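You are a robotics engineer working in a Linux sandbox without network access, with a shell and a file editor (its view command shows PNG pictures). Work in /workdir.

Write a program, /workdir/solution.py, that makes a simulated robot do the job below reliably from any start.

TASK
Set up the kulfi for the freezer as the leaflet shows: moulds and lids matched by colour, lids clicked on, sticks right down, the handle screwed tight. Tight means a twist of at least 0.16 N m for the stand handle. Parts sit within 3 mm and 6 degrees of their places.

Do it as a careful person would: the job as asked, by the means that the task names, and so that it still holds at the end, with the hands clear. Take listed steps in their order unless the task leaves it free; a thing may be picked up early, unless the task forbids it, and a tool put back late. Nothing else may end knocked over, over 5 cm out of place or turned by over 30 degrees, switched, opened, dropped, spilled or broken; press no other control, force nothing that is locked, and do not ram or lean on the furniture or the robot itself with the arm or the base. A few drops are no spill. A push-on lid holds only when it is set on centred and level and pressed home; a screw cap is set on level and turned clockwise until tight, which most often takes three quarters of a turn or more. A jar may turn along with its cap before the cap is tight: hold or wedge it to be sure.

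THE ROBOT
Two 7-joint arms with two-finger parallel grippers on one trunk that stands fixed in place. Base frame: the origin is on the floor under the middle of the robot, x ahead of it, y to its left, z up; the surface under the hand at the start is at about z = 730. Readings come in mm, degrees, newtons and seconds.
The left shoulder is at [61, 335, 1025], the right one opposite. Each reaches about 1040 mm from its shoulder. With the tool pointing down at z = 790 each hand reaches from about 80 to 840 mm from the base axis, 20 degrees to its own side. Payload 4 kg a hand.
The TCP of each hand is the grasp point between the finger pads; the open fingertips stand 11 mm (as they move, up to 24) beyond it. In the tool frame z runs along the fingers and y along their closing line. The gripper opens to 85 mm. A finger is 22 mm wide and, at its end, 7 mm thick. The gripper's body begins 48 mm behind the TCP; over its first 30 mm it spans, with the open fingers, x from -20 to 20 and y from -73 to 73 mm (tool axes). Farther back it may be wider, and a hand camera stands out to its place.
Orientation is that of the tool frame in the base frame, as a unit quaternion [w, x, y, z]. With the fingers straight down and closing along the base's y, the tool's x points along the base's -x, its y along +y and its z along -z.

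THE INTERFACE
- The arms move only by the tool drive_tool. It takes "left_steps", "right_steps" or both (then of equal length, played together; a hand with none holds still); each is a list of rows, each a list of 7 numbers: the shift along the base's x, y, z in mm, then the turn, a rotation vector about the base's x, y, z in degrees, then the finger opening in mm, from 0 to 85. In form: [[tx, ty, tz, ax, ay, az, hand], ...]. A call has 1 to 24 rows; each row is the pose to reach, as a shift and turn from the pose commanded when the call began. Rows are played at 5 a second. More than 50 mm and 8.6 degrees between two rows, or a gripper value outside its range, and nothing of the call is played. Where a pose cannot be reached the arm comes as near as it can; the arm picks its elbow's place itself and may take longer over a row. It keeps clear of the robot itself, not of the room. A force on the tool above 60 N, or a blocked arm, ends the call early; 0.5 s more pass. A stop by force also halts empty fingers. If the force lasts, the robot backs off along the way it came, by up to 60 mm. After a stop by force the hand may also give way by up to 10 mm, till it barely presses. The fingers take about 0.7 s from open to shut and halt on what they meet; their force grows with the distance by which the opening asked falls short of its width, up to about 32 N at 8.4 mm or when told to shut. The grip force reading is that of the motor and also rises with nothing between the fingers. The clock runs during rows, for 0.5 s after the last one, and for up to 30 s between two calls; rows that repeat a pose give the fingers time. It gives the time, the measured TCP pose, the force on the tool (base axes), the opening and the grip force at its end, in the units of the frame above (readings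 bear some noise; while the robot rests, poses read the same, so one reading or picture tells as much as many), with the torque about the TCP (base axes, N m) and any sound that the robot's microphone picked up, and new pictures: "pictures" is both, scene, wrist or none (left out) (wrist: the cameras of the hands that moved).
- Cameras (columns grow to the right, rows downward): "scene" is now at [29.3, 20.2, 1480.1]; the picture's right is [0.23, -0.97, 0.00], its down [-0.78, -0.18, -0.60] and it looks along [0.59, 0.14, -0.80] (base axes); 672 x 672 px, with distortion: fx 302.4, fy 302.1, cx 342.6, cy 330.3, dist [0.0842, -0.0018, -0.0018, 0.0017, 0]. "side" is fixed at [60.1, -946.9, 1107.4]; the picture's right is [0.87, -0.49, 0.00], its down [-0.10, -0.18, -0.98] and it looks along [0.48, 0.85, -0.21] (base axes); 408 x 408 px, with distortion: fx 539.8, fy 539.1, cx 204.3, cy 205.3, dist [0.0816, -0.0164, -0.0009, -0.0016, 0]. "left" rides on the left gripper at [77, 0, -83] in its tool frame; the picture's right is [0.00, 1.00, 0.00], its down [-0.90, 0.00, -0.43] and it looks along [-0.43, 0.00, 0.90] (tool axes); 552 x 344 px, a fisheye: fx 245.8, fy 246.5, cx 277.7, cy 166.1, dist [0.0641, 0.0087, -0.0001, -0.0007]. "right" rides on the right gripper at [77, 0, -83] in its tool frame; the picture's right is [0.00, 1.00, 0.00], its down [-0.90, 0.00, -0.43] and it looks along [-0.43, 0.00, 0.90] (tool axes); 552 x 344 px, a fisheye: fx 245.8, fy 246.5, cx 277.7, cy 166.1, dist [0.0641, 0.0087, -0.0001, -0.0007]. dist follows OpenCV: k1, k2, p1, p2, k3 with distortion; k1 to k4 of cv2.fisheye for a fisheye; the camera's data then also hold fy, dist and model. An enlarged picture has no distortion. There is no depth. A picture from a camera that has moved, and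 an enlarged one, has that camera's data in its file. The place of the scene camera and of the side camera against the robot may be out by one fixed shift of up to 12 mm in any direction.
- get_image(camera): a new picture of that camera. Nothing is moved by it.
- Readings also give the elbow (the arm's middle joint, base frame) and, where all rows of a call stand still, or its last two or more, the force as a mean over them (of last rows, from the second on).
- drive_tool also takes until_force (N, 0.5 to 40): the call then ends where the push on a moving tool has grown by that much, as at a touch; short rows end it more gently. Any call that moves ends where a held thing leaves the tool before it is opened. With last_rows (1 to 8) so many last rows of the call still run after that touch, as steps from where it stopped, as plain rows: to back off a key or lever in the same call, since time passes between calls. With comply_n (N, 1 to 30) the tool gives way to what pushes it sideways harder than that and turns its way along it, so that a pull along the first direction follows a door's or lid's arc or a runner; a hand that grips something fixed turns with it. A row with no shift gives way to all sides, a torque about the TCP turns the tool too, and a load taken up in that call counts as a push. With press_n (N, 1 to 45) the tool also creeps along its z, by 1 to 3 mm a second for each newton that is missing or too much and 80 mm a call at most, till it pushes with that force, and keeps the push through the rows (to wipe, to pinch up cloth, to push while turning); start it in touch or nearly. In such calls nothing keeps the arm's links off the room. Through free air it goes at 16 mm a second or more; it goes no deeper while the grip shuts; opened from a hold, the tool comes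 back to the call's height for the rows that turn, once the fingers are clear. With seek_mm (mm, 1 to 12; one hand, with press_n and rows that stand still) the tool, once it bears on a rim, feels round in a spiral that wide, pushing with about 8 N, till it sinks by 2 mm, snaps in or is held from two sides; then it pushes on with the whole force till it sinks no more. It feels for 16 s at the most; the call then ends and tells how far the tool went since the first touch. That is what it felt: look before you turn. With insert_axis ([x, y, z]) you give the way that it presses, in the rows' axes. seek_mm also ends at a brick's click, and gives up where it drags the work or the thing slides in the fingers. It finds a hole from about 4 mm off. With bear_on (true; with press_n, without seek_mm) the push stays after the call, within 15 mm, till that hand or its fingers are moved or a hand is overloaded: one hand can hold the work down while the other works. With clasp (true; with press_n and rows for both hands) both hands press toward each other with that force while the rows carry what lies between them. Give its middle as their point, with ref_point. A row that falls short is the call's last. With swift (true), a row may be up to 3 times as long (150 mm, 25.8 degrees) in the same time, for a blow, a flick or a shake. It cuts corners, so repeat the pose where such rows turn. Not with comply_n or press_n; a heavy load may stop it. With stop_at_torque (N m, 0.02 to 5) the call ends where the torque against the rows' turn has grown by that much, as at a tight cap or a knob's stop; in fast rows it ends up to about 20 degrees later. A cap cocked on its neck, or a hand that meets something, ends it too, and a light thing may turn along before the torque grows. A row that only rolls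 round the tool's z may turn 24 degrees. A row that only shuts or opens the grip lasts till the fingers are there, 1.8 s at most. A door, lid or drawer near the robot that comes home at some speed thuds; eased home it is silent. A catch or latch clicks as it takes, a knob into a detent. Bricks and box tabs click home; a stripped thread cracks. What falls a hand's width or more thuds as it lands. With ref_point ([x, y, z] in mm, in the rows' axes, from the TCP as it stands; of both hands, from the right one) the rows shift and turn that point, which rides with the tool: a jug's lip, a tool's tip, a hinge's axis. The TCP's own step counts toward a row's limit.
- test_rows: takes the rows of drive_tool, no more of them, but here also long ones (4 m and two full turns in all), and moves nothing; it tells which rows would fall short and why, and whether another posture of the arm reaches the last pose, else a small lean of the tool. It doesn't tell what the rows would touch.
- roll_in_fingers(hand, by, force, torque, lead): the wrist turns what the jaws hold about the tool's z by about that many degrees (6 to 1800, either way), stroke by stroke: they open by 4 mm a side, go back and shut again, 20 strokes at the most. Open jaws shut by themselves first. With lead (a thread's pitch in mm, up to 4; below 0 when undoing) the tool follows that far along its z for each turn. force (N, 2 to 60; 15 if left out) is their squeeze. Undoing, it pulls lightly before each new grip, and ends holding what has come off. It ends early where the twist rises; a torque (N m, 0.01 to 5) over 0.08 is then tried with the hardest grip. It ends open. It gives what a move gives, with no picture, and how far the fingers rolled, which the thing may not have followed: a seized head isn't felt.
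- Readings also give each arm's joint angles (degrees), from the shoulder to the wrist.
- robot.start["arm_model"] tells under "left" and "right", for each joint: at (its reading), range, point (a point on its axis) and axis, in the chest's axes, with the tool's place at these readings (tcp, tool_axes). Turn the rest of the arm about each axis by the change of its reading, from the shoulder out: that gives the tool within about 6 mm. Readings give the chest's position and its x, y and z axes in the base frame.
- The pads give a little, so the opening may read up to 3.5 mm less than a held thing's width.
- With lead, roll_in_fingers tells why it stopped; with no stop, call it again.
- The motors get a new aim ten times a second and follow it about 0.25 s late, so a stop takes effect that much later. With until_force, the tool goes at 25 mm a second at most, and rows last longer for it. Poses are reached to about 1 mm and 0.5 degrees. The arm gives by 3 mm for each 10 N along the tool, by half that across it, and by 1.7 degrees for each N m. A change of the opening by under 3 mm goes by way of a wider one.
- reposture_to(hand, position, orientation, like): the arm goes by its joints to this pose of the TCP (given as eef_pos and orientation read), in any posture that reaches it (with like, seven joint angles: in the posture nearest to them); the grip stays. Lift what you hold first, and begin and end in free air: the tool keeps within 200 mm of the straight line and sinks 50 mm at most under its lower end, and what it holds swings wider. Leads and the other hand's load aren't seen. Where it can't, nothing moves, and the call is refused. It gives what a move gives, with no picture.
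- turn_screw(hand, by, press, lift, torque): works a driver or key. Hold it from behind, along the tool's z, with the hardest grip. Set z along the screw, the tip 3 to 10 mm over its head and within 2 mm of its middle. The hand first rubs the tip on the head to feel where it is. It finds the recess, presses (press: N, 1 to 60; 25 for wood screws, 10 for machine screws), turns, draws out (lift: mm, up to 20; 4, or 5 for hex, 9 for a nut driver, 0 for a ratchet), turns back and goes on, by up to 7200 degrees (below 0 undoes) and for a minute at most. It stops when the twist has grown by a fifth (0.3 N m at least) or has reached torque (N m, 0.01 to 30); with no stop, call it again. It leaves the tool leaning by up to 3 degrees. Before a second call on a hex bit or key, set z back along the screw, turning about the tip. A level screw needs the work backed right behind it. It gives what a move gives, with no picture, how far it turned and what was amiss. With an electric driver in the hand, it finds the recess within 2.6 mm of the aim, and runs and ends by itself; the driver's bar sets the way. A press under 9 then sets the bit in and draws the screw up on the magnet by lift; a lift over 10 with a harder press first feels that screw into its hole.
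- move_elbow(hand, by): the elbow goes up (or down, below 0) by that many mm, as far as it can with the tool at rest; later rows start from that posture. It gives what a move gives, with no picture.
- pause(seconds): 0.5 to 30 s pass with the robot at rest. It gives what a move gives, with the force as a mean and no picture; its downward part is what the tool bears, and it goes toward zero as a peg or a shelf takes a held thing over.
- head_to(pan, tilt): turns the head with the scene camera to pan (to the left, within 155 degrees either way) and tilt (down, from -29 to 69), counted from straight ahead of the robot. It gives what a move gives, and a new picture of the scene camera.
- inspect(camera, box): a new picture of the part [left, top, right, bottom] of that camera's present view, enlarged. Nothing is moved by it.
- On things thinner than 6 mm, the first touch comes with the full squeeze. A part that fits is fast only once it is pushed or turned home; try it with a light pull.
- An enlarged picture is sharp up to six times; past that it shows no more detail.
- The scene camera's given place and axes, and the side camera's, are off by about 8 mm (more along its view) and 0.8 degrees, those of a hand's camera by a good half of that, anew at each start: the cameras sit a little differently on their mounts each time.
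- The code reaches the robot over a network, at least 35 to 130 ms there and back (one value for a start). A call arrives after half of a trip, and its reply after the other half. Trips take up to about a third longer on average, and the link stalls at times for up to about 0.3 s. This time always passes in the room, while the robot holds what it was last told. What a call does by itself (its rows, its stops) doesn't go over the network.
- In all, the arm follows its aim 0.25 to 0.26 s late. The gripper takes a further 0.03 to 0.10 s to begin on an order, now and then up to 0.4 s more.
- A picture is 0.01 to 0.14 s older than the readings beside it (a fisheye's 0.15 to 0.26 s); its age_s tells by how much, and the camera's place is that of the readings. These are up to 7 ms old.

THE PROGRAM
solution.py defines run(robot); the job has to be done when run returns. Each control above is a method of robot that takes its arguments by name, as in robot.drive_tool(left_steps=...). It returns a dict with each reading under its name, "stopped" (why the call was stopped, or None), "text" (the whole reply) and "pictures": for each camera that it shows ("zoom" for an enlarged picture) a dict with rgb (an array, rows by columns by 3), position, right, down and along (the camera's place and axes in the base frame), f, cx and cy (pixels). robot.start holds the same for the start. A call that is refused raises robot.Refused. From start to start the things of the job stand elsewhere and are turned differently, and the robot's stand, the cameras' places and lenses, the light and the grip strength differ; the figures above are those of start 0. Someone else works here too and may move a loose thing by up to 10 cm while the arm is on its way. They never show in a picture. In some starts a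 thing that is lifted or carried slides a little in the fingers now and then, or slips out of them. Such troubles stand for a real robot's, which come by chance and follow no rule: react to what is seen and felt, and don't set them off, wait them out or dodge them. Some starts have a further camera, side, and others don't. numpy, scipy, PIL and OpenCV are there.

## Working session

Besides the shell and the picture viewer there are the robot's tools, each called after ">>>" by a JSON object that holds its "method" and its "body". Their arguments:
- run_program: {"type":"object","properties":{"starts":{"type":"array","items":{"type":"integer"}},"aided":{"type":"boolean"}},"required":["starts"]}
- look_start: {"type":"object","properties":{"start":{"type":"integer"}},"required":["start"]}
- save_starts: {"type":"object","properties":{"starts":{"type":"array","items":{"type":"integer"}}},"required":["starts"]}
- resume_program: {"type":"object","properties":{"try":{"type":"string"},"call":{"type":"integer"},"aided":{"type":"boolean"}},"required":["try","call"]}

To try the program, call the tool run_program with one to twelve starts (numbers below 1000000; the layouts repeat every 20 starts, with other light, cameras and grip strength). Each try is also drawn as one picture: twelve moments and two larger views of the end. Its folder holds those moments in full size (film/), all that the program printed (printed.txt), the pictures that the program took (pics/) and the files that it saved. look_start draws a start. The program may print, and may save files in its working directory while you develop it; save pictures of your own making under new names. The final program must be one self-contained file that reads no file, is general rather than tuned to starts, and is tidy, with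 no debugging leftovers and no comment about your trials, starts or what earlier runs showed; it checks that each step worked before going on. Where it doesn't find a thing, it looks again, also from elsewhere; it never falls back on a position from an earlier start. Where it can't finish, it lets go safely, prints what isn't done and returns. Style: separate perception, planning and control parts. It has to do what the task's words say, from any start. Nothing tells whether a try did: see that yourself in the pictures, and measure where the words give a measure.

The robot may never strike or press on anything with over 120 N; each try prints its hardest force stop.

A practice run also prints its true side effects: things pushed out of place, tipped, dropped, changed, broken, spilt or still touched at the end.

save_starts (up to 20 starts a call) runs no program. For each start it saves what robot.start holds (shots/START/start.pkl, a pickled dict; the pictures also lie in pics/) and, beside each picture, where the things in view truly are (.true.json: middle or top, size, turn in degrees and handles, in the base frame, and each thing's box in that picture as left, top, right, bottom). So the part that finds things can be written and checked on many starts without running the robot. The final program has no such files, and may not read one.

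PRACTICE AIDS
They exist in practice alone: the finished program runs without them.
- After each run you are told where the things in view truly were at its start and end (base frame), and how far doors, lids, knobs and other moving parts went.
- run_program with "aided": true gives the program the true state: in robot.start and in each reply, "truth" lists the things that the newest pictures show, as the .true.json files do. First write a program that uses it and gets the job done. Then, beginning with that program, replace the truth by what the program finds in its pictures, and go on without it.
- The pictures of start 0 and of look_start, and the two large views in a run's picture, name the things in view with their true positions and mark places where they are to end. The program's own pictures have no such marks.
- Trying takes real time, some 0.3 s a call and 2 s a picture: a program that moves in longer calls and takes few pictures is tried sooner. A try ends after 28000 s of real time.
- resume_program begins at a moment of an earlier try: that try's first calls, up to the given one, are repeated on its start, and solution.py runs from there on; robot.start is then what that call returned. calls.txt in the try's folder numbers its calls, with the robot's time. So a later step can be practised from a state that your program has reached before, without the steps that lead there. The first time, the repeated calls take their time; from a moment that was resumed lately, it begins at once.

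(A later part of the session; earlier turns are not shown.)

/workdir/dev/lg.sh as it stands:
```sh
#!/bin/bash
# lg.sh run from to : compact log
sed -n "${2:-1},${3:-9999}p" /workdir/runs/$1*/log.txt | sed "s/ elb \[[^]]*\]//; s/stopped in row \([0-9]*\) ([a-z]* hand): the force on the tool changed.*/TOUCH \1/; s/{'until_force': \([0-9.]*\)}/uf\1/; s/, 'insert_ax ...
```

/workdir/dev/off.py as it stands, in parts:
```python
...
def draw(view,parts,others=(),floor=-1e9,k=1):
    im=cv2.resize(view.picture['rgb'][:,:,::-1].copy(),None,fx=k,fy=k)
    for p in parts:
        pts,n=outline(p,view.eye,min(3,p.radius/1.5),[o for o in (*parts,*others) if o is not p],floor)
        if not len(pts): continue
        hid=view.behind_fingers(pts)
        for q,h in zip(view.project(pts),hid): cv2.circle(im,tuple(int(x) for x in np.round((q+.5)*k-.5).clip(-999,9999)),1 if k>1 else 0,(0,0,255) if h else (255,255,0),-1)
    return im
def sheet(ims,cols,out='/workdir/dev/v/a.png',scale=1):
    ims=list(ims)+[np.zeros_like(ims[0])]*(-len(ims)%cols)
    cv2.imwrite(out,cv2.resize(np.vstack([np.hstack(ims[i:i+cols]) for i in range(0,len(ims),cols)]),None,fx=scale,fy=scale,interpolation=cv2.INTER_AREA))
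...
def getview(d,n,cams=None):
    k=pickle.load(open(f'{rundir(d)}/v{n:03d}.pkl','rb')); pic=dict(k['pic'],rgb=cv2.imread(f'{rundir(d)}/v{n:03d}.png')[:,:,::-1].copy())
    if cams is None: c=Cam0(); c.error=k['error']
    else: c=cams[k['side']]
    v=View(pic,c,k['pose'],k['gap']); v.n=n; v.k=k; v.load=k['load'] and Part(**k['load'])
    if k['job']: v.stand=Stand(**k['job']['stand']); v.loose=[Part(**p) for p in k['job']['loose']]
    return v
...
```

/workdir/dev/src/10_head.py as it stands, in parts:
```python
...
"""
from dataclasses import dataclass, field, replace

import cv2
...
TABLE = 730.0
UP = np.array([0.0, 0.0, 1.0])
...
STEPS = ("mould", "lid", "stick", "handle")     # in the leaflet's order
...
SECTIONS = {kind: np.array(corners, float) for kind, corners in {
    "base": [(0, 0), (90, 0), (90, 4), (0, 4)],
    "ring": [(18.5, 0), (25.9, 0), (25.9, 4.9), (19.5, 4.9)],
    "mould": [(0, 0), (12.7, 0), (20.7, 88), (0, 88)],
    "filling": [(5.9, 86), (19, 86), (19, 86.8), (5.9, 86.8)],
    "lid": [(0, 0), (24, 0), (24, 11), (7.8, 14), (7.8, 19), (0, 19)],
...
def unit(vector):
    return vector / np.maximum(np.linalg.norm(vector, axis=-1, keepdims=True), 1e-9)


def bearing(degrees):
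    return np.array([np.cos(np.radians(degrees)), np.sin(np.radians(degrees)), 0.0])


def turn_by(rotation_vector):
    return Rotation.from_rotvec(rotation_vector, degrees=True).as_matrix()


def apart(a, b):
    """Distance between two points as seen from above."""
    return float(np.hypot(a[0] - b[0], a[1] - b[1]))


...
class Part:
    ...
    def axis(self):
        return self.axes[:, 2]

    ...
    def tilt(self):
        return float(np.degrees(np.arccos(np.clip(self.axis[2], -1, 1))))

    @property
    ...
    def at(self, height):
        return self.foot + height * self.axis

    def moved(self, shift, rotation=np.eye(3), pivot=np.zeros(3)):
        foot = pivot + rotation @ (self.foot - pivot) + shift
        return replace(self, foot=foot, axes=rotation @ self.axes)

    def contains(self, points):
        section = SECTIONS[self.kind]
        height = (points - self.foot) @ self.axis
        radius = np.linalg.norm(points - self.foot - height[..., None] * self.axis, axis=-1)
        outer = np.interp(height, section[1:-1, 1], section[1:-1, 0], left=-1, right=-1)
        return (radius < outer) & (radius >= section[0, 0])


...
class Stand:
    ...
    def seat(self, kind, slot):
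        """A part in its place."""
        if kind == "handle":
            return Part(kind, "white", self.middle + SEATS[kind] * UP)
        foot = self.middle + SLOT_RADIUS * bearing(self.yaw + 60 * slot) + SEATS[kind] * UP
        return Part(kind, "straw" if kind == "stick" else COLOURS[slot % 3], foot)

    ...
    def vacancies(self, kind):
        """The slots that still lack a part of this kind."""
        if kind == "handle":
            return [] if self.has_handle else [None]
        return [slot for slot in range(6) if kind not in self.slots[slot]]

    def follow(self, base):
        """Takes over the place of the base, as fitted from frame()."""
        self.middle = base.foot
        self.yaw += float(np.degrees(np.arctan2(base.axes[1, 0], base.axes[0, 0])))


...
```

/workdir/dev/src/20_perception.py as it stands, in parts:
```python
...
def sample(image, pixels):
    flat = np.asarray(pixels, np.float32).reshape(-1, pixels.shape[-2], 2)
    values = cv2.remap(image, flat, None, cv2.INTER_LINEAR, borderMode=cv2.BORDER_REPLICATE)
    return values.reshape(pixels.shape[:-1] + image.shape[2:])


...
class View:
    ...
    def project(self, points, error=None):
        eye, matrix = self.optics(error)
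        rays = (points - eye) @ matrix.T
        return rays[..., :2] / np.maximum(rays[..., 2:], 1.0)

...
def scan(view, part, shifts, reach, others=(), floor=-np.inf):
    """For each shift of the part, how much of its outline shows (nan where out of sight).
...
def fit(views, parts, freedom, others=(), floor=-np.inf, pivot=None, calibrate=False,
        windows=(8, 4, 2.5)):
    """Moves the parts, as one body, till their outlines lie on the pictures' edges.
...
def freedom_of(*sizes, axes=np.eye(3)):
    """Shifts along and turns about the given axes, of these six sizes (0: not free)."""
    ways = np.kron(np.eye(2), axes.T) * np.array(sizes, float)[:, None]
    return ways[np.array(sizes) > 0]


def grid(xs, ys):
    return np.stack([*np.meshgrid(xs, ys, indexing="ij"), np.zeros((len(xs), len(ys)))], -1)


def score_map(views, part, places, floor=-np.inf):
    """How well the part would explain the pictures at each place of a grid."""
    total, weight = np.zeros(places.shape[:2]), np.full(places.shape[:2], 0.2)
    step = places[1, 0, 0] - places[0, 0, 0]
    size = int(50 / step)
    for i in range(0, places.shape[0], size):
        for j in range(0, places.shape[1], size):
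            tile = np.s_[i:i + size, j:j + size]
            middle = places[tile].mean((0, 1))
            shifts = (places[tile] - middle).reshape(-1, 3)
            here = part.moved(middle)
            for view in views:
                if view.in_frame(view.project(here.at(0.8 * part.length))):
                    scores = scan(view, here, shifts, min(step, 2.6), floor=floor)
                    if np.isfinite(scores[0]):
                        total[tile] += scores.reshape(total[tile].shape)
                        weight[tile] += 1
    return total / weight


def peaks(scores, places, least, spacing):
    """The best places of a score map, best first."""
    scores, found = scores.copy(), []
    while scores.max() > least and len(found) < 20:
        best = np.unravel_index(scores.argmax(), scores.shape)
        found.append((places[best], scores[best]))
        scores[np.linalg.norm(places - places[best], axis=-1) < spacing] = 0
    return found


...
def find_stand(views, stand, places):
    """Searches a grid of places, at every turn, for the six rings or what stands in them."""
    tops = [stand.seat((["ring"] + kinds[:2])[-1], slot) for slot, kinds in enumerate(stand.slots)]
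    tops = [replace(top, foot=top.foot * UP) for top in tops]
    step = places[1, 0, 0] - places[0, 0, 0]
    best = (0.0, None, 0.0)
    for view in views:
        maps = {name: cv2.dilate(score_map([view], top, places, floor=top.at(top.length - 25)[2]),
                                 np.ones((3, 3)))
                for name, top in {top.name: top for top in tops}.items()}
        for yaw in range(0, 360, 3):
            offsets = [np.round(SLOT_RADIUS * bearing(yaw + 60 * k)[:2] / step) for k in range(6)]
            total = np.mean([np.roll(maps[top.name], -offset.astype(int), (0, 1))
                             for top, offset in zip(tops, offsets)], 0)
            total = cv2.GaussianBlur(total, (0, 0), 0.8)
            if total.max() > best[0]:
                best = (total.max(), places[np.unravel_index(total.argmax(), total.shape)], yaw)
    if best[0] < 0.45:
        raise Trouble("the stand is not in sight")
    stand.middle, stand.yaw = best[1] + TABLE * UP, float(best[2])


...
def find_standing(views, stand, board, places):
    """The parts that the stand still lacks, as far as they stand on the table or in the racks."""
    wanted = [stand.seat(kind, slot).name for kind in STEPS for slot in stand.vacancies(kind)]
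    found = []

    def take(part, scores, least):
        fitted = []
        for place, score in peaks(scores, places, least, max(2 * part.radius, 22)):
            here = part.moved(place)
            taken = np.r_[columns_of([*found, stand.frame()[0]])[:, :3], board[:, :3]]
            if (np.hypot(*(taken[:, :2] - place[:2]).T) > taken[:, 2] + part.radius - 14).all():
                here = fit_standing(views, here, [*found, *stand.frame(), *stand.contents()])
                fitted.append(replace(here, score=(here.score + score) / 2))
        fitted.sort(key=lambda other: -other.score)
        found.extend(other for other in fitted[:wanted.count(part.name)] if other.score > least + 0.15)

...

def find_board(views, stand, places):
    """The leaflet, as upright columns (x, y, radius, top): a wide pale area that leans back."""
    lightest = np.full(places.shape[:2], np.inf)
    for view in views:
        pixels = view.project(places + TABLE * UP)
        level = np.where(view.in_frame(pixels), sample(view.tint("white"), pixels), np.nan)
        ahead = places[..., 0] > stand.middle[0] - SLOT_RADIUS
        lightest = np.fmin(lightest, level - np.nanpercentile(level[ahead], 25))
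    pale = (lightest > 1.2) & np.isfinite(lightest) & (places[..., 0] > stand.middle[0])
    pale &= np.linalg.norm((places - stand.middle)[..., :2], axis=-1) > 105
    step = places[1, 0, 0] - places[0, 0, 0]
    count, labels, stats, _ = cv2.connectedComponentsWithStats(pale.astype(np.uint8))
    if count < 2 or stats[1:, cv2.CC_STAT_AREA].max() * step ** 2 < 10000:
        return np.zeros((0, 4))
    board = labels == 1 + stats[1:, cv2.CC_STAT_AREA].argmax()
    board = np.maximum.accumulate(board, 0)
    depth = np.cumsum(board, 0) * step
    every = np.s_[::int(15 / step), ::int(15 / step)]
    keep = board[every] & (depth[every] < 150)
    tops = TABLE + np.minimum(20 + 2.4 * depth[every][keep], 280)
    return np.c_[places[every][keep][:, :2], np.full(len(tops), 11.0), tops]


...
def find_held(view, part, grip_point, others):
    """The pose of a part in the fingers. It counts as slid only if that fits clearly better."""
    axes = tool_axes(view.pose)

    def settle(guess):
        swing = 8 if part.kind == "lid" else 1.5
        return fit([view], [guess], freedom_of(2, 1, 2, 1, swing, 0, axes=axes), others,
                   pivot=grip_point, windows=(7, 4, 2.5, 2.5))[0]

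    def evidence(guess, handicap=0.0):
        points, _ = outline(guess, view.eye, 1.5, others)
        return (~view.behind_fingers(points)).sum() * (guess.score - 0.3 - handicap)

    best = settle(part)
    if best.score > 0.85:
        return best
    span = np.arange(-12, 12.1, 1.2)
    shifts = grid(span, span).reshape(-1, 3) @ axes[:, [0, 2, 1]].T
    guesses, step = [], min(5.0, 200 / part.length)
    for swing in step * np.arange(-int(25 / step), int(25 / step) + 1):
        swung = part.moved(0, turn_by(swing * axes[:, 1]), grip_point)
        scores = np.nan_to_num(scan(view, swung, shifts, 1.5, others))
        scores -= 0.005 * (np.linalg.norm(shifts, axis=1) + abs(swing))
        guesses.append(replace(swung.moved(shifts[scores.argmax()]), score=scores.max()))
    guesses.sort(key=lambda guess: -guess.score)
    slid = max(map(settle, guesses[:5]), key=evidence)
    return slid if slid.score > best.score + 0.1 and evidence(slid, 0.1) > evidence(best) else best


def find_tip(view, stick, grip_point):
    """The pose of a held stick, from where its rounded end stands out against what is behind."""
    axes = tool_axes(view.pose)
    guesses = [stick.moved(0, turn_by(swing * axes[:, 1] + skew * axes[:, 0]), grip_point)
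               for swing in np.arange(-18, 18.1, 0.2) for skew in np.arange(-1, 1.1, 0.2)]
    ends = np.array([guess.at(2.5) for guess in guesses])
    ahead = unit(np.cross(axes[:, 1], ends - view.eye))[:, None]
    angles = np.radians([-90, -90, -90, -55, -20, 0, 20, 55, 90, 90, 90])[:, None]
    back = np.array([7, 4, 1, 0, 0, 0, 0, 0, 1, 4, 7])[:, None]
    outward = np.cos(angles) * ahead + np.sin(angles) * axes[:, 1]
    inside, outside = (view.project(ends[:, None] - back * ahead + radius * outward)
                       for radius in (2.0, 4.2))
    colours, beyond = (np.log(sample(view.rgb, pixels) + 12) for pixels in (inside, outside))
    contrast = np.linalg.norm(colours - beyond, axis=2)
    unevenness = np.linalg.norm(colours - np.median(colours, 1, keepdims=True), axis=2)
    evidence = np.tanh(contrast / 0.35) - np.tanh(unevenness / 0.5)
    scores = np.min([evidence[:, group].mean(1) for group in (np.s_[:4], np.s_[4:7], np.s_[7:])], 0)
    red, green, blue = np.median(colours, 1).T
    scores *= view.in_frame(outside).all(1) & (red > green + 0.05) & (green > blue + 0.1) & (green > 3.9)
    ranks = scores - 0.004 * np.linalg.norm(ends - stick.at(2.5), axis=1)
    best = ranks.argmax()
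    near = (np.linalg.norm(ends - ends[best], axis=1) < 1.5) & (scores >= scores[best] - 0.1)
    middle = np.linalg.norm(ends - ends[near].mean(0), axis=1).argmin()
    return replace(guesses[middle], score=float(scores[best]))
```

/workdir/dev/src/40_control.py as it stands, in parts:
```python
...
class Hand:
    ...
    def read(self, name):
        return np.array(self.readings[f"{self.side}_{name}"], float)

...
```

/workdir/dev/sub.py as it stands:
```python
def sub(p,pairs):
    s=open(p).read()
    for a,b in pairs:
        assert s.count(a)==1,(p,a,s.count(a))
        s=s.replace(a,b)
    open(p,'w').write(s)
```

```bash
cd /workdir/dev; W=200 ./lg.sh 025_start28 262 322 | grep -v "<<"; echo; W=200 ./lg.sh 025_start30 372 446 | grep -v "<<\|>> sight\|base("
```

```text
 344.2 LOOK 33
 344.2 fit [33] pink lid(641.3,104.3,730.2 t0.0 s1.00) moved [-0. 0.4 -0.7] axis [0. 0.]
 346.9 drive l 7 uf6 -> [639.8 107.4 756. -21.6 15. 0.1] miss [-0.3 -2.4 -0.5] gap 62.1 F [-0.5 0. 0.7] Tz 0.0
 348.4 drive l 1 -> [639.8 107.3 756.2 -21.6 15. 0.1] miss [-0.2 -1.6 -0.6] gap 47.1 F [0.7 0.6 0.5] Tz -0.03
 348.4 >> put_in left 2 [773.6 290.3 837.8 -3.6 15. 0. ]
 348.4 >> sight left 2 [773.6 290.3 837.8 -3.6 15. 0. ]
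 352.1 drive l 15 -> [713.2 296.3 883.7 -3.6 15.2 0.1] miss [-0.1 -2.2 0.3] gap 47.1 F [ 0.3 -0.2 0.1] Tz 0.05
 352.1 LOOK 34
 352.1 fit [34] base(723.1,255.3,730.0 t0.0 s0.78) moved [ 0.1 -0.1 0. ] [0.78 0.85 0.93 0. 0.87 0. 0.97] 
 352.1 HELD 34 pink lid(716.8,296.7,857.8 t1.1 s0.96) foot off (tool) [ 1. -0.6 0.2] turn [-0. -1.3 -0. ]
 352.1 fit [34] filling(775.6,289.8,735.1 t0.0 s0.23) moved [0.1 0.5 0.1] axis [0. 0.]
 352.1 >> refind_stand left
 355.9 drive l 12 -> [ 613.7 261.3 1075.9 -7.2 19.9 -0. ] miss [-0.2 1.9 0.3] gap 47.1 F [0.7 1.3 0. ] Tz -0.01
 355.9 LOOK 35
 355.9 fit [35] base(723.3,255.6,730.0 t0.0 s0.97) moved [-2.4 0.3 0. ] [0.97 0.99 1. 0.81 0.97 0.91 1. ] 
 360.7 drive l 12 -> [711.2 293.1 883.8 -3.8 16.5 -0. ] miss [0.5 0.8 0. ] gap 47.1 F [ 0.1 -0.3 -0.3] Tz -0.03
 360.7 LOOK 36
 360.7 fit [36] base(723.1,255.4,730.0 t0.0 s0.75) moved [-0.2 -0.2 0. ] [0.75 0.84 0.98 0. 0.94 0.24 0.97] 
 360.7 HELD 36 pink lid(715.2,294.0,858.0 t0.4 s1.00) foot off (tool) [-0.2 -0.6 -0. ] turn [-0.1 -0.6 -0. ]
 360.7 fit [36] filling(775.7,290.3,735.1 t0.0 s0.21) moved [1.3 0.9 0.1] axis [0. 0.]
 360.7 >> refind_stand left
 364.7 drive l 12 -> [ 615. 261.8 1075.9 -7.5 20. 0.2] miss [-1.6 1.5 0.3] gap 47.1 F [-0.1 -0.1 -0.7] Tz -0.02
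 364.7 LOOK 37
 364.7 fit [37] base(723.4,255.7,730.0 t0.0 s0.99) moved [-2.2 0.3 0. ] [0.99 1. 0.98 0.77 0.98 0.99 1. ] 
 369.2 drive l 12 -> [711.5 296.6 883.8 -3.6 16.9 -0. ] miss [ 0.2 -3.2 0. ] gap 47.1 F [ 0.2 0.5 -0.3] Tz 0.03
 369.2 LOOK 38
 369.2 fit [38] base(722.8,255.5,730.0 t0.0 s0.80) moved [-0.5 -0.2 0. ] [0.8 0.84 0.86 0.25 0.98 0. 0.94] 
 369.2 HELD 38 pink lid(715.6,297.2,858.0 t0.3 s0.98) foot off (tool) [-0.1 0.3 -0. ] turn [-0. 0. -0.]
 369.2 fit [38] filling(775.6,289.9,735.0 t0.0 s0.21) moved [0.5 0.3 0. ] axis [0. 0.]
 369.2 >> refind_stand left
 372.9 drive l 12 -> [ 612.3 264.7 1077.9 -7.2 20.1 -0.1] miss [ 0.9 -1.4 -1.7] gap 47.1 F [-0.2 0.7 0.4] Tz -0.04
 372.9 LOOK 39
 372.9 fit [39] base(723.2,255.7,730.0 t0.0 s0.97) moved [-2.1 0.3 0. ] [0.97 0.99 0.96 0.78 0.97 1. 1. ] 
 377.4 drive l 12 -> [709. 294.8 883.9 -3.5 16.7 0.3] miss [ 2.7 -1.2 -0.1] gap 47.1 F [-0.5 -0.1 -0.1] Tz -0.03
 377.4 LOOK 40
 377.4 fit [40] base(723.0,255.4,730.0 t0.0 s0.75) moved [-0.2 -0.3 0. ] [0.75 0.82 0.93 0.33 0.91 0.04 0.97] 
 377.4 HELD 40 pink lid(713.3,295.3,858.3 t0.0 s0.96) foot off (tool) [ 0.3 0.3 -0.1] turn [-0.1 0.2 -0. ]
 377.4 fit [40] filling(775.8,290.0,735.1 t0.0 s0.20) moved [0.5 0.6 0.1] axis [0. 0.]
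 377.4 >> refind_stand left
 381.1 drive l 12 -> [ 611.3 263.8 1075.7 -7.4 20. 0.1] miss [ 2.1 -0.5 0.5] gap 47.1 F [0. 0.2 0.6] Tz -0.03
 381.1 LOOK 41
 381.1 fit [41] base(723.4,255.5,730.0 t0.0 s0.97) moved [-2.1 0.1 0. ] [0.97 0.99 0.99 0.8 0.98 0.96 1. ] 
 385.9 drive l 12 -> [713.1 293.8 881.2 -3.5 16.6 0. ] miss [-1.4 -0.2 2.4] gap 47.1 F [-0.1 -0.1 0.5] Tz -0.04
 385.9 LOOK 42
 385.9 fit [42] base(723.3,255.3,730.0 t0.0 s0.77) moved [-0.1 -0.2 0. ] [0.77 0.84 0.98 0. 0.91 0.16 0.97] 
 385.9 HELD 42 pink lid(717.3,294.2,855.2 t0.4 s0.99) foot off (tool) [-0.1 0. 0.4] turn [-0.1 -0.1 -0. ]
 385.9 fit [42] filling(776.0,290.0,735.1 t0.0 s0.23) moved [0.4 0.8 0.1] axis [0. 0.]
 385.9 >> refind_stand left
 390.2 drive l 12 -> [ 614.7 261.2 1074.4 -7.3 20.1 0. ] miss [-1.1 2. 1.8] gap 47.1 F [0.9 0.5 0.1] Tz -0.01
 390.2 LOOK 43
 390.2 fit [43] base(723.4,255.6,730.0 t0.0 s0.99) moved [-2.3 0.3 0. ] [0.99 1. 1. 0.78 0.97 0.95 1. ] 
 390.2 !! sight Trouble the place for the pink lid cannot be made out
 390.2 !! put_in Trouble the place for the pink lid cannot be made out
 390.2 >> recover
 390.2 >> put_back left

 422.0 TRUTH call 180 stick(652,127,906 y-34 t1)
 425.4 drive l 14 -> [649.7 128.2 979.2 -19.4 11.3 0.1] miss [-0.8 -0.9 0.8] gap 5.3 F [-1.1 0.4 0.2] Tz -0.02
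 425.4 LOOK 38
 425.4 LOOK 39
 425.4 HELD 39 stick(653.3,127.1,857.2 t0.6 s0.69) foot off (tool) [ 1.5 -0. 0.3] turn [ 0. 0.8 -0. ]
 425.4 fit [39] pink lid(661.0,124.3,812.4 t0.0 s0.98) moved [-0.7 0.9 -0.2] axis [0. 0.]
 425.4 >> insert left stick(661.0,124.3,760.0 t0.0 s0.00) [660.2 123.4 882.8 -19.4 10. 0. ]
 425.4 TRUTH call 183 stick(659,124,898 y-34 t1)
 428.1 drive l 5 -> [658.1 125.1 971.3 -19.5 10.8 -0.2] miss [0.5 0.1 0.7] gap 5.3 F [ 0.9 -0.2 -0.1] Tz -0.03
 428.1 TRUTH call 184 stick(661,124,884 y-34 t0)
 429.4 drive l 3 uf4 -> [658.6 125.3 957. -19.5 10.8 -0.2] miss [-0. -0.1 1. ] gap 5.3 F [0.3 0.1 0.7] Tz -0.01
 429.4 TRUTH call 185 stick(661,124,822 y-34 t0)
 433.2 drive l 19 uf4 -> [658.9 124.7 895.3 -19.5 10.6 0.2] miss [ -0.3 0.5 -21.6] gap 5.3 F [-1.4 0.4 0.6] Tz 0.0 TOUCH 16
 435.8 drive l 10 -> [649. 128.2 980.4 -19.4 10.5 -0.1] miss [-0.1 -0.2 -0.4] gap 5.3 F [-0.1 0. -0.3] Tz 0.0
 435.8 LOOK 40
 435.8 LOOK 41
 435.8 HELD 41 stick(654.4,125.3,858.4 t1.8 s0.66) foot off (tool) [3.9 0.8 0.7] turn [-0.4 2. -0.1]
 435.8 fit [41] pink lid(661.3,123.9,812.4 t0.0 s0.95) moved [ 0.4 0.9 -0.2] axis [0. 0.]
 435.8 TRUTH call 189 stick(649,128,907 y-34 t2)
 439.0 drive l 8 -> [649. 127.6 980.6 -19.5 8.9 0.4] miss [ 0.3 -0.3 -0.5] gap 5.3 F [-0.1 0. 0.3] Tz -0.01
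 439.0 LOOK 42
 439.0 LOOK 43
 439.0 HELD 43 stick(651.3,127.2,858.5 t0.2 s0.66) foot off (tool) [-0.4 -0.4 -0.1] turn [ 0.2 -0.2 0. ]
 439.0 fit [43] pink lid(661.4,124.2,812.4 t0.0 s0.98) moved [-0.7 0.8 -0.2] axis [0. 0.]
 439.0 >> insert left stick(661.4,124.2,760.0 t0.0 s0.00) [660.2 123.4 882.8 -19.4 10. 0. ]
 441.3 drive l 3 -> [658.8 125.4 972.1 -19.4 9.1 -0.1] miss [ 0.4 -0.4 -0. ] gap 5.3 F [ 1.4 -0.2 1. ] Tz -0.01
 442.5 drive l 3 uf4 -> [659.2 126.3 957.7 -19.4 9.1 -0.1] miss [ 0. -1.3 0.4] gap 5.3 F [ 0.2 -0.6 -0.3] Tz 0.0
 446.4 drive l 19 uf4 -> [659.5 125.1 895.4 -19.4 9.2 -0.1] miss [ -0.3 0.3 -22.1] gap 5.3 F [-0.1 0.1 -0.5] Tz -0.03 TOUCH 16
 449.0 drive l 10 -> [648.5 127.3 980. -19.5 8.7 0.3] miss [1.1 0.5 0.1] gap 5.3 F [-0.4 -0.8 -0.5] Tz 0.04
 449.0 LOOK 44
 449.0 LOOK 45
 449.0 HELD 45 stick(654.0,125.7,858.0 t1.7 s0.70) foot off (tool) [ 3.9 -0. 0.5] turn [ 0. 2. -0.]
 449.0 fit [45] pink lid(661.3,124.1,812.3 t0.0 s0.95) moved [ 0.3 0.8 -0.3] axis [0. 0.]
 449.0 >> insert left stick(661.3,124.1,760.0 t0.0 s0.00) [660.2 123.4 882.8 -19.4 10. 0. ]
 451.7 drive l 5 -> [658.3 124.7 972. -19.5 6.5 0.5] miss [1.1 0.1 0.2] gap 5.3 F [-1. -0.1 0.4] Tz -0.01
 451.7 TRUTH call 199 stick(658,126,895 y-34 t2)
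 452.9 drive l 3 uf4 -> [659.3 124.7 967.3 -19.5 6.5 0.5] miss [ 0.1 0.1 -9.1] gap 5.3 F [-0.8 0.2 0.8] Tz 0.03 TOUCH 3
 453.9 drive l 21 uf4 -> [659.8 124.4 967.2 -19.5 6.5 0.5] miss [ -0.5 0.3 -94. ] gap 5.3 F [0.4 0.8 0.6] Tz -0.05 TOUCH 2
 453.9 TRUTH call 201 stick(647,128,907 y-34 t3)
 456.2 drive l 8 -> [648.4 127.9 979.8 -19.4 7.2 -0. ] miss [ 1.3 -0.3 0.4] gap 5.3 F [ 1.1 -0.4 0.6] Tz -0.05
 456.2 LOOK 46
 456.2 LOOK 47
 456.2 HELD 47 stick(647.9,128.0,857.7 t1.3 s0.55) foot off (tool) [-3.1 -0.4 -0.4] turn [ 0.2 -1.6 0. ]
 456.2 fit [47] pink lid(661.0,124.2,812.5 t0.0 s0.98) moved [-0.8 0.9 -0.1] axis [0. 0.]
 456.2 >> insert left stick(661.0,124.2,760.0 t0.0 s0.00) [660.2 123.4 882.8 -19.4 10. 0. ]
 456.2 TRUTH call 204 stick(659,125,900 y-34 t1)
 458.8 drive l 5 -> [659. 125.3 972.3 -19.4 8.6 -0.2] miss [-0.1 -0.3 -0.2] gap 5.3 F [-0.3 0. 0. ] Tz 0.0
 460.0 drive l 3 uf4 -> [658.9 126.2 958. -19.3 8.7 -0.3] miss [ 0. -1.2 0.1] gap 5.3 F [-0.5 -0.1 -0.5] Tz -0.01
 463.8 drive l 19 uf4 -> [658.6 125.5 895.2 -19.4 8.6 -0.2] miss [ 0.3 -0.1 -22. ] gap 5.3 F [0.1 0.8 0.5] Tz 0.01 TOUCH 16
 481.1 drive l 8 {'press_n': 9, 'seek_mm': 4} -> [660. 126.2 891.3 -19.8 9.1 -0.4] miss [-1.4 -0.7 3.9] gap 5.9 F [-0.5 0.3 7.9] Tz -0.01 the left tool went since the first touch: [0.5, 1.2, -3.5]
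 482.4 drive l 8 uf4 -> [659.7 126.1 890.7 -19.3 8.6 -0.2] miss [ -1.1 -0.6 -22.4] gap 5.9 F [ 0.4 0.5 -0.6] Tz -0.02 TOUCH 4
 482.4 !! put_in Trouble the stick does not go into its place
 482.4 >> recover
 482.4 >> put_back left
 482.4 TRUTH call 209 stick(553,-33,827 y-71 t0)
 485.6 drive l 13 -> [552.6 -31.3 895. -56.6 8.6 -0.2] miss [ 2.3 1.1 -1.2] gap 5.5 F [-0.7 0.8 -1.1] Tz -0.03
 485.6 TRUTH call 210 stick(554,-32,820 y-70 t1)
 487.0 drive l 11 uf4 -> [553.2 -30.2 888. -56.6 8.7 -0.1] miss [ 1. -0.3 -40. ] gap 5.5 F [ 0.6 -0.4 -1. ] Tz -0.01 TOUCH 4
 487.0 TRUTH call 211 stick(554,-34,797 y-66 t3)
```

View /workdir/runs/025_start31/v019.png

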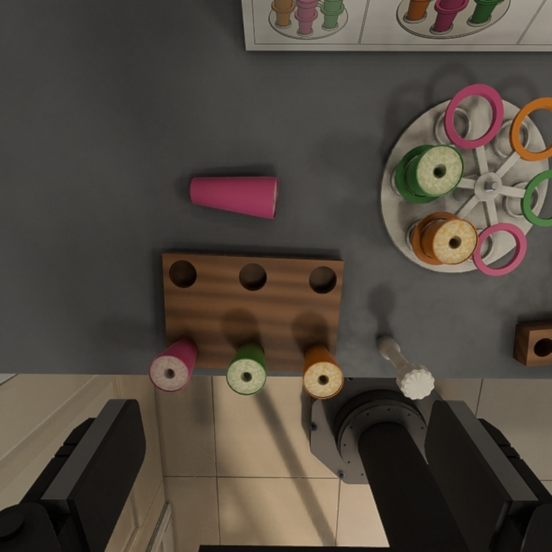

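```bash
cd /workdir/dev; cat > t7.py <<'E'
exec(open('off.py').read())
ims=[]
for r,n in (('025_start30',38),('025_start30',39),('024_start27',41),('024_start27',42)):
    v=getview(r,n); im=draw(v,[v.load],k=2)
    if n in(38,41): im=im[450:950,300:800]
    cv2.putText(im,r[4:]+' '+str(n),(5,20),0,.7,(0,0,255),2); ims.append(cv2.resize(im,(500,500)))
sheet(ims,2)
E
python3 t7.py; W=200 ./lg.sh 025_start30 364 372
```

```text
 416.1 fit [37] stick(555.6,-32.4,735.7 t2.2 s1.00) moved [ 1. -1.9 -0. ] axis [ 2.1 -0.6]
 419.2 drive l 7 uf6 -> [556.4 -32.8 857.8 -56.7 9.9 0.1] miss [ 0.3 -0.8 0.7] gap 21.8 F [-0.2 -0.4 0. ] Tz -0.02
 420.2 drive l 1 -> [556.4 -32.9 857.7 -56.7 9.9 0.1] miss [ 0.2 -0.4 0.6] gap 6.0 F [ 0.5 0.4 -0.6] Tz -0.01
 420.2 TRUTH call 179 stick(557,-34,820 y-72 t2)
 422.0 drive l 6 -> [556.9 -34.1 893.4 -56.7 9.9 0.3] miss [-0.3 0.8 -0.1] gap 5.3 F [-0.4 -0.6 0.6] Tz 0.04
 422.0 << pick 
 422.0 >> put_in left 2 [660.2 123.4 882.8 -19.4 10. 0. ]
 422.0 >> sight left 2 [660.2 123.4 882.8 -19.4 10. 0. ]
 422.0 TRUTH call 180 stick(652,127,906 y-34 t1)
```

View /workdir/dev/v/a.png

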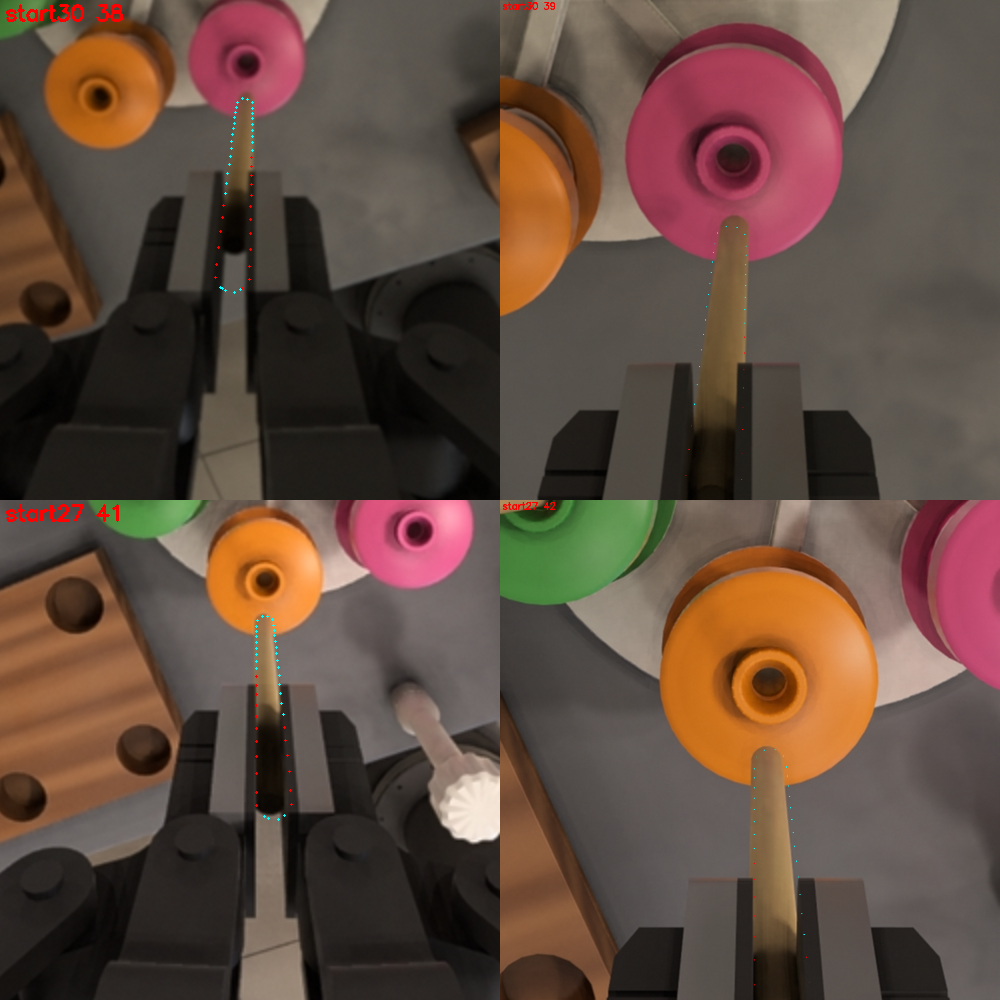

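```bash
cd /workdir/dev; cat > t8.py <<'E'
exec(open('off.py').read())
import re,os
def find_top(view, stick):
    heights = np.arange(95, 140, 0.5)
    line = view.project(stick.foot + heights[:, None] * stick.axis)
    level = np.log(sample(view.rgb, line).mean(1) + 8)
    rise = level[6:] - level[:-6]
    return heights[3 + rise.argmax()], rise.max(), np.exp(level[rise.argmax()])-8
for d in sorted(glob.glob('/workdir/runs/02[345]_*')):
    r=os.path.basename(d); L=open(d+'/log.txt').read().split('\n'); out=[]
    for i,l in enumerate(L):
        m=re.search(r'HELD (\d+) stick',l)
        if not m: continue
        v=getview(r,int(m[1])-1); out.append('%d:%.1f/%.1f/%d'%(v.n,*find_top(v,v.load)))
    print(r,*out)
E
python3 t8.py
```

```text
023_start23 39:128.0/1.6/4 42:128.5/2.1/4 45:128.5/2.1/2 48:130.5/2.3/5 51:131.5/2.0/6 53:128.5/2.3/6 56:128.5/1.1/14 58:126.5/1.9/9
023_start24 38:126.5/1.7/10 41:127.0/1.9/6 44:126.5/1.9/4 47:127.0/1.3/18 50:128.5/2.2/3 53:132.0/1.9/4 56:133.5/1.9/5
023_start26
023_start27
024_start27 38:127.0/2.1/5 41:126.0/2.1/7 44:127.0/1.8/6 47:128.0/2.1/4 50:128.5/1.9/11 53:128.0/1.6/16 55:126.5/1.8/11
024_start28
025_start28
025_start29 38:125.5/1.7/10 41:126.5/1.5/11 44:125.5/1.9/7 47:126.5/1.3/18 50:126.0/1.2/26 53:126.5/1.5/20
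025_start30 38:114.5/2.0/4 40:113.5/2.0/2 42:113.5/2.0/1 44:114.5/2.1/3 46:115.5/2.1/2 55:126.5/2.1/3 58:127.5/2.0/2 61:128.5/2.0/3 64:131.0/1.9/3 67:133.5/1.7/6 70:132.5/1.4/7
025_start31
```

```bash
cd /workdir/dev; cp -r src src_025; python3 - <<'E'
from sub import sub
sub('src/10_head.py',[
('''from dataclasses import dataclass, field, replace
''','''from collections import Counter
from dataclasses import dataclass, field, replace
from itertools import product
'''),
('''def apart(a, b):''','''def angle_between(a, b):
    return float(np.degrees(np.arctan2(np.linalg.norm(np.cross(a, b)), a @ b)))


def turn_between(a, b):
    """The least rotation that takes one direction to another."""
    return turn_by(angle_between(a, b) * unit(np.cross(a, b)))


def apart(a, b):'''),
('''        return float(np.degrees(np.arccos(np.clip(self.axis[2], -1, 1))))
''','''        return angle_between(self.axis, UP)

    @property
    def middle(self):
        return self.at(self.length / 2)

    @property
    def lowest(self):
        radii, heights = SECTIONS[self.kind].T
        return (self.foot[2] + heights * self.axis[2] - radii * np.hypot(*self.axis[:2])).min()
'''),
('''    def contains(self, points):
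        section = SECTIONS[self.kind]
''','''    def radius_at(self, height):
        section = SECTIONS[self.kind]
        return np.interp(height, section[1:-1, 1], section[1:-1, 0], left=-1, right=-1)

    def contains(self, points):
'''),
('''        outer = np.interp(height, section[1:-1, 1], section[1:-1, 0], left=-1, right=-1)
        return (radius < outer) & (radius >= section[0, 0])
''','''        return (radius < self.radius_at(height)) & (radius >= SECTIONS[self.kind][0, 0])
'''),
('''    def follow(self, base):''','''    def wants(self):
        """The parts that it still lacks, each in its place."""
        return [self.seat(kind, slot) for kind in STEPS for slot in self.vacancies(kind)]

    def follow(self, base):'''),
])
sub('src/20_perception.py',[
('''def score_map(views, part, places, floor=-np.inf):''','''def score_map(views, part, places, floor=-np.inf, tile_size=50):'''),
('''    size = int(50 / step)''','''    size = int(tile_size / step)'''),
('''    """The best places of a score map, best first."""''','''    """The indices of the best places of a score map, best first."""'''),
('found.append((places[best], scores[best]))','found.append(best)'),
('''    stand.middle, stand.yaw = best[1] + TABLE * UP, float(best[2])
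''','''    stand.middle = best[1] + TABLE * UP
    stand.yaw += (best[2] - stand.yaw + 90) % 180 - 90      # its two halves look alike
'''),
('for yaw in range(0, 360, 3):','for yaw in stand.yaw + np.arange(-90, 90, 3):'),
('''    stand.middle = best[1] + TABLE * UP
    stand.yaw += (best[2] - stand.yaw + 90) % 180 - 90      # its two halves look alike
''','''    stand.middle, stand.yaw = best[1] + TABLE * UP, float(best[2])
'''),
('''    """Searches a grid of places, at every turn, for the six rings or what stands in them."""''',
'''    """Searches a grid of places for the six rings or what stands in them.

    The stand's two halves look alike, so the turn nearest to the known one is taken.
    """'''),
('''    wanted = [stand.seat(kind, slot).name for kind in STEPS for slot in stand.vacancies(kind)]
''','''    wanted = [part.name for part in stand.wants()]
'''),
('''        for place, score in peaks(scores, places, least, max(2 * part.radius, 22)):
            here = part.moved(place)
''','''        for index in peaks(scores, places, least, max(2 * part.radius, 22)):
            place, score = places[index], scores[index]
            here = part.moved(place)
'''),
('''def find_board(''','''def fit_fallen(views, ray, guess, known):
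    """Fits a part of which one view has shown the outline, but neither distance nor slope."""
    shifts = np.arange(-20, 130, 3)[:, None] * ray / ray[2]
    hinge, limit = unit(np.cross(ray, guess.axis)), 180 if guess.kind == "lid" else 65
    guesses = []
    for swing in np.arange(-limit, limit, 400 / guess.length):
        swung = guess.moved(0, turn_by(swing * hinge), guess.middle)
        scores = np.array([scan(view, swung, shifts, 2.0) for view in views])
        scores = np.nansum(scores, 0) / (np.isfinite(scores).sum(0) + 0.5)
        scores[swung.lowest + shifts[:, 2] < TABLE - 5] = 0
        guesses.append(replace(swung.moved(shifts[scores.argmax()]), score=scores.max()))
    guesses.sort(key=lambda other: -other.score)
    return max((fit_loosely(views, other, known) for other in guesses[:3]), key=lambda other: other.score)


def fit_loosely(views, part, known):
    """Fits a part in any attitude. Its score also tells how well its colour stands out."""
    part = fit(views, [part], freedom_of(3, 3, 3, 4, 4, 4), known, pivot=part.middle, windows=(6, 4, 2.5))[0]
    contrasts = np.array([scan(view, part, np.zeros((1, 3)), 2.0, known)[0] for view in views])
    contrast = np.nansum(contrasts) / (np.isfinite(contrasts).sum() + 0.3)
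    return replace(part, score=(part.score + contrast) / 2)


def find_fallen(views, seats, places, known, board):
    """A dropped part that is meant for one of these seats, or None. It may lie anywhere."""
    part = seats[0]
    step = 500 / part.length + part.radius / 4
    tilts = [(0, 1), *product((45, 90), range(0, 360, 30))] if part.kind == "lid" else product(
        [87], np.arange(0, 360, step))
    shapes = [replace(part, foot=-part.length / 2 * axes[:, 2] + (TABLE + part.radius) * UP, axes=axes)
              for axes in (turn_by(tilt * bearing(yaw)) for tilt, yaw in tilts)]
    alike = [other for other in known if other.colour == part.colour]
    found = [fit_loosely(views, seat.moved(rise * UP), known) for seat in seats for rise in (0, 10)]
    for view in views:
        maps = np.array([score_map([view], shape, places, tile_size=100) for shape in shapes])
        guesses = []
        for index in peaks(maps.max(0), places, 0.4, 25):
            guess = shapes[maps[:, index[0], index[1]].argmax()].moved(places[index])
            ray = unit(view.eye - guess.middle)
            line = guess.middle + np.arange(-20, 200, 2.0)[:, None] * ray
            on_board = (np.hypot(*(board[:, :2] - guess.middle[:2]).T) < 15).any()
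            if not on_board and not any(other.contains(line).any() for other in alike):
                guesses.append((ray, guess))
        found += [fit_fallen(views, ray, guess, known) for ray, guess in guesses[:5]]
        found = [other for other in found if not any(
            twin.kind == part.kind and apart(twin.middle, other.middle) < part.radius + 3 for twin in alike)]
        best = max(found, key=lambda other: other.score, default=None)
        if best is not None and best.score > 0.6:
            return best
    return None


def find_board('''),
('''def find_tip(''','''def find_slide(view, stick):
    """How far a held stick has slid down: its upper end shows dark in the slit between the pads."""
    heights = np.arange(98, 142, 0.5)
    level = np.log(sample(view.rgb, view.project(stick.foot + np.outer(heights, stick.axis))).mean(1) + 8)
    rise = level[6:] - level[:-6]
    slant = np.linalg.norm(np.cross(stick.axis, unit(view.eye - stick.at(stick.length))))
    slide = stick.length - 4.5 + stick.radius / slant - heights[3 + rise.argmax()]
    return slide if rise.max() > 0.8 and slide > 3 + 2 / slant else 0.0


def find_tip('''),
('span = np.arange(-12, 12.1, 1.2)\n    shifts = grid(span, span)','shifts = grid(np.arange(-12, 12.1, 1.2), np.arange(-8, 20.1, 1.2))'),
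])
E
sed -n '/^def find_held/,/^def find_slide/p' src/20_perception.py
```

```text
def find_held(view, part, grip_point, others):
    """The pose of a part in the fingers. It counts as slid only if that fits clearly better."""
    axes = tool_axes(view.pose)

    def settle(guess):
        swing = 8 if part.kind == "lid" else 1.5
        return fit([view], [guess], freedom_of(2, 1, 2, 1, swing, 0, axes=axes), others,
                   pivot=grip_point, windows=(7, 4, 2.5, 2.5))[0]

    def evidence(guess, handicap=0.0):
        points, _ = outline(guess, view.eye, 1.5, others)
        return (~view.behind_fingers(points)).sum() * (guess.score - 0.3 - handicap)

    best = settle(part)
    if best.score > 0.85:
        return best
    shifts = grid(np.arange(-12, 12.1, 1.2), np.arange(-8, 20.1, 1.2)).reshape(-1, 3) @ axes[:, [0, 2, 1]].T
    guesses, step = [], min(5.0, 200 / part.length)
    for swing in step * np.arange(-int(25 / step), int(25 / step) + 1):
        swung = part.moved(0, turn_by(swing * axes[:, 1]), grip_point)
        scores = np.nan_to_num(scan(view, swung, shifts, 1.5, others))
        scores -= 0.005 * (np.linalg.norm(shifts, axis=1) + abs(swing))
        guesses.append(replace(swung.moved(shifts[scores.argmax()]), score=scores.max()))
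    guesses.sort(key=lambda guess: -guess.score)
    slid = max(map(settle, guesses[:5]), key=evidence)
    return slid if slid.score > best.score + 0.1 and evidence(slid, 0.1) > evidence(best) else best


def find_slide(view, stick):
```

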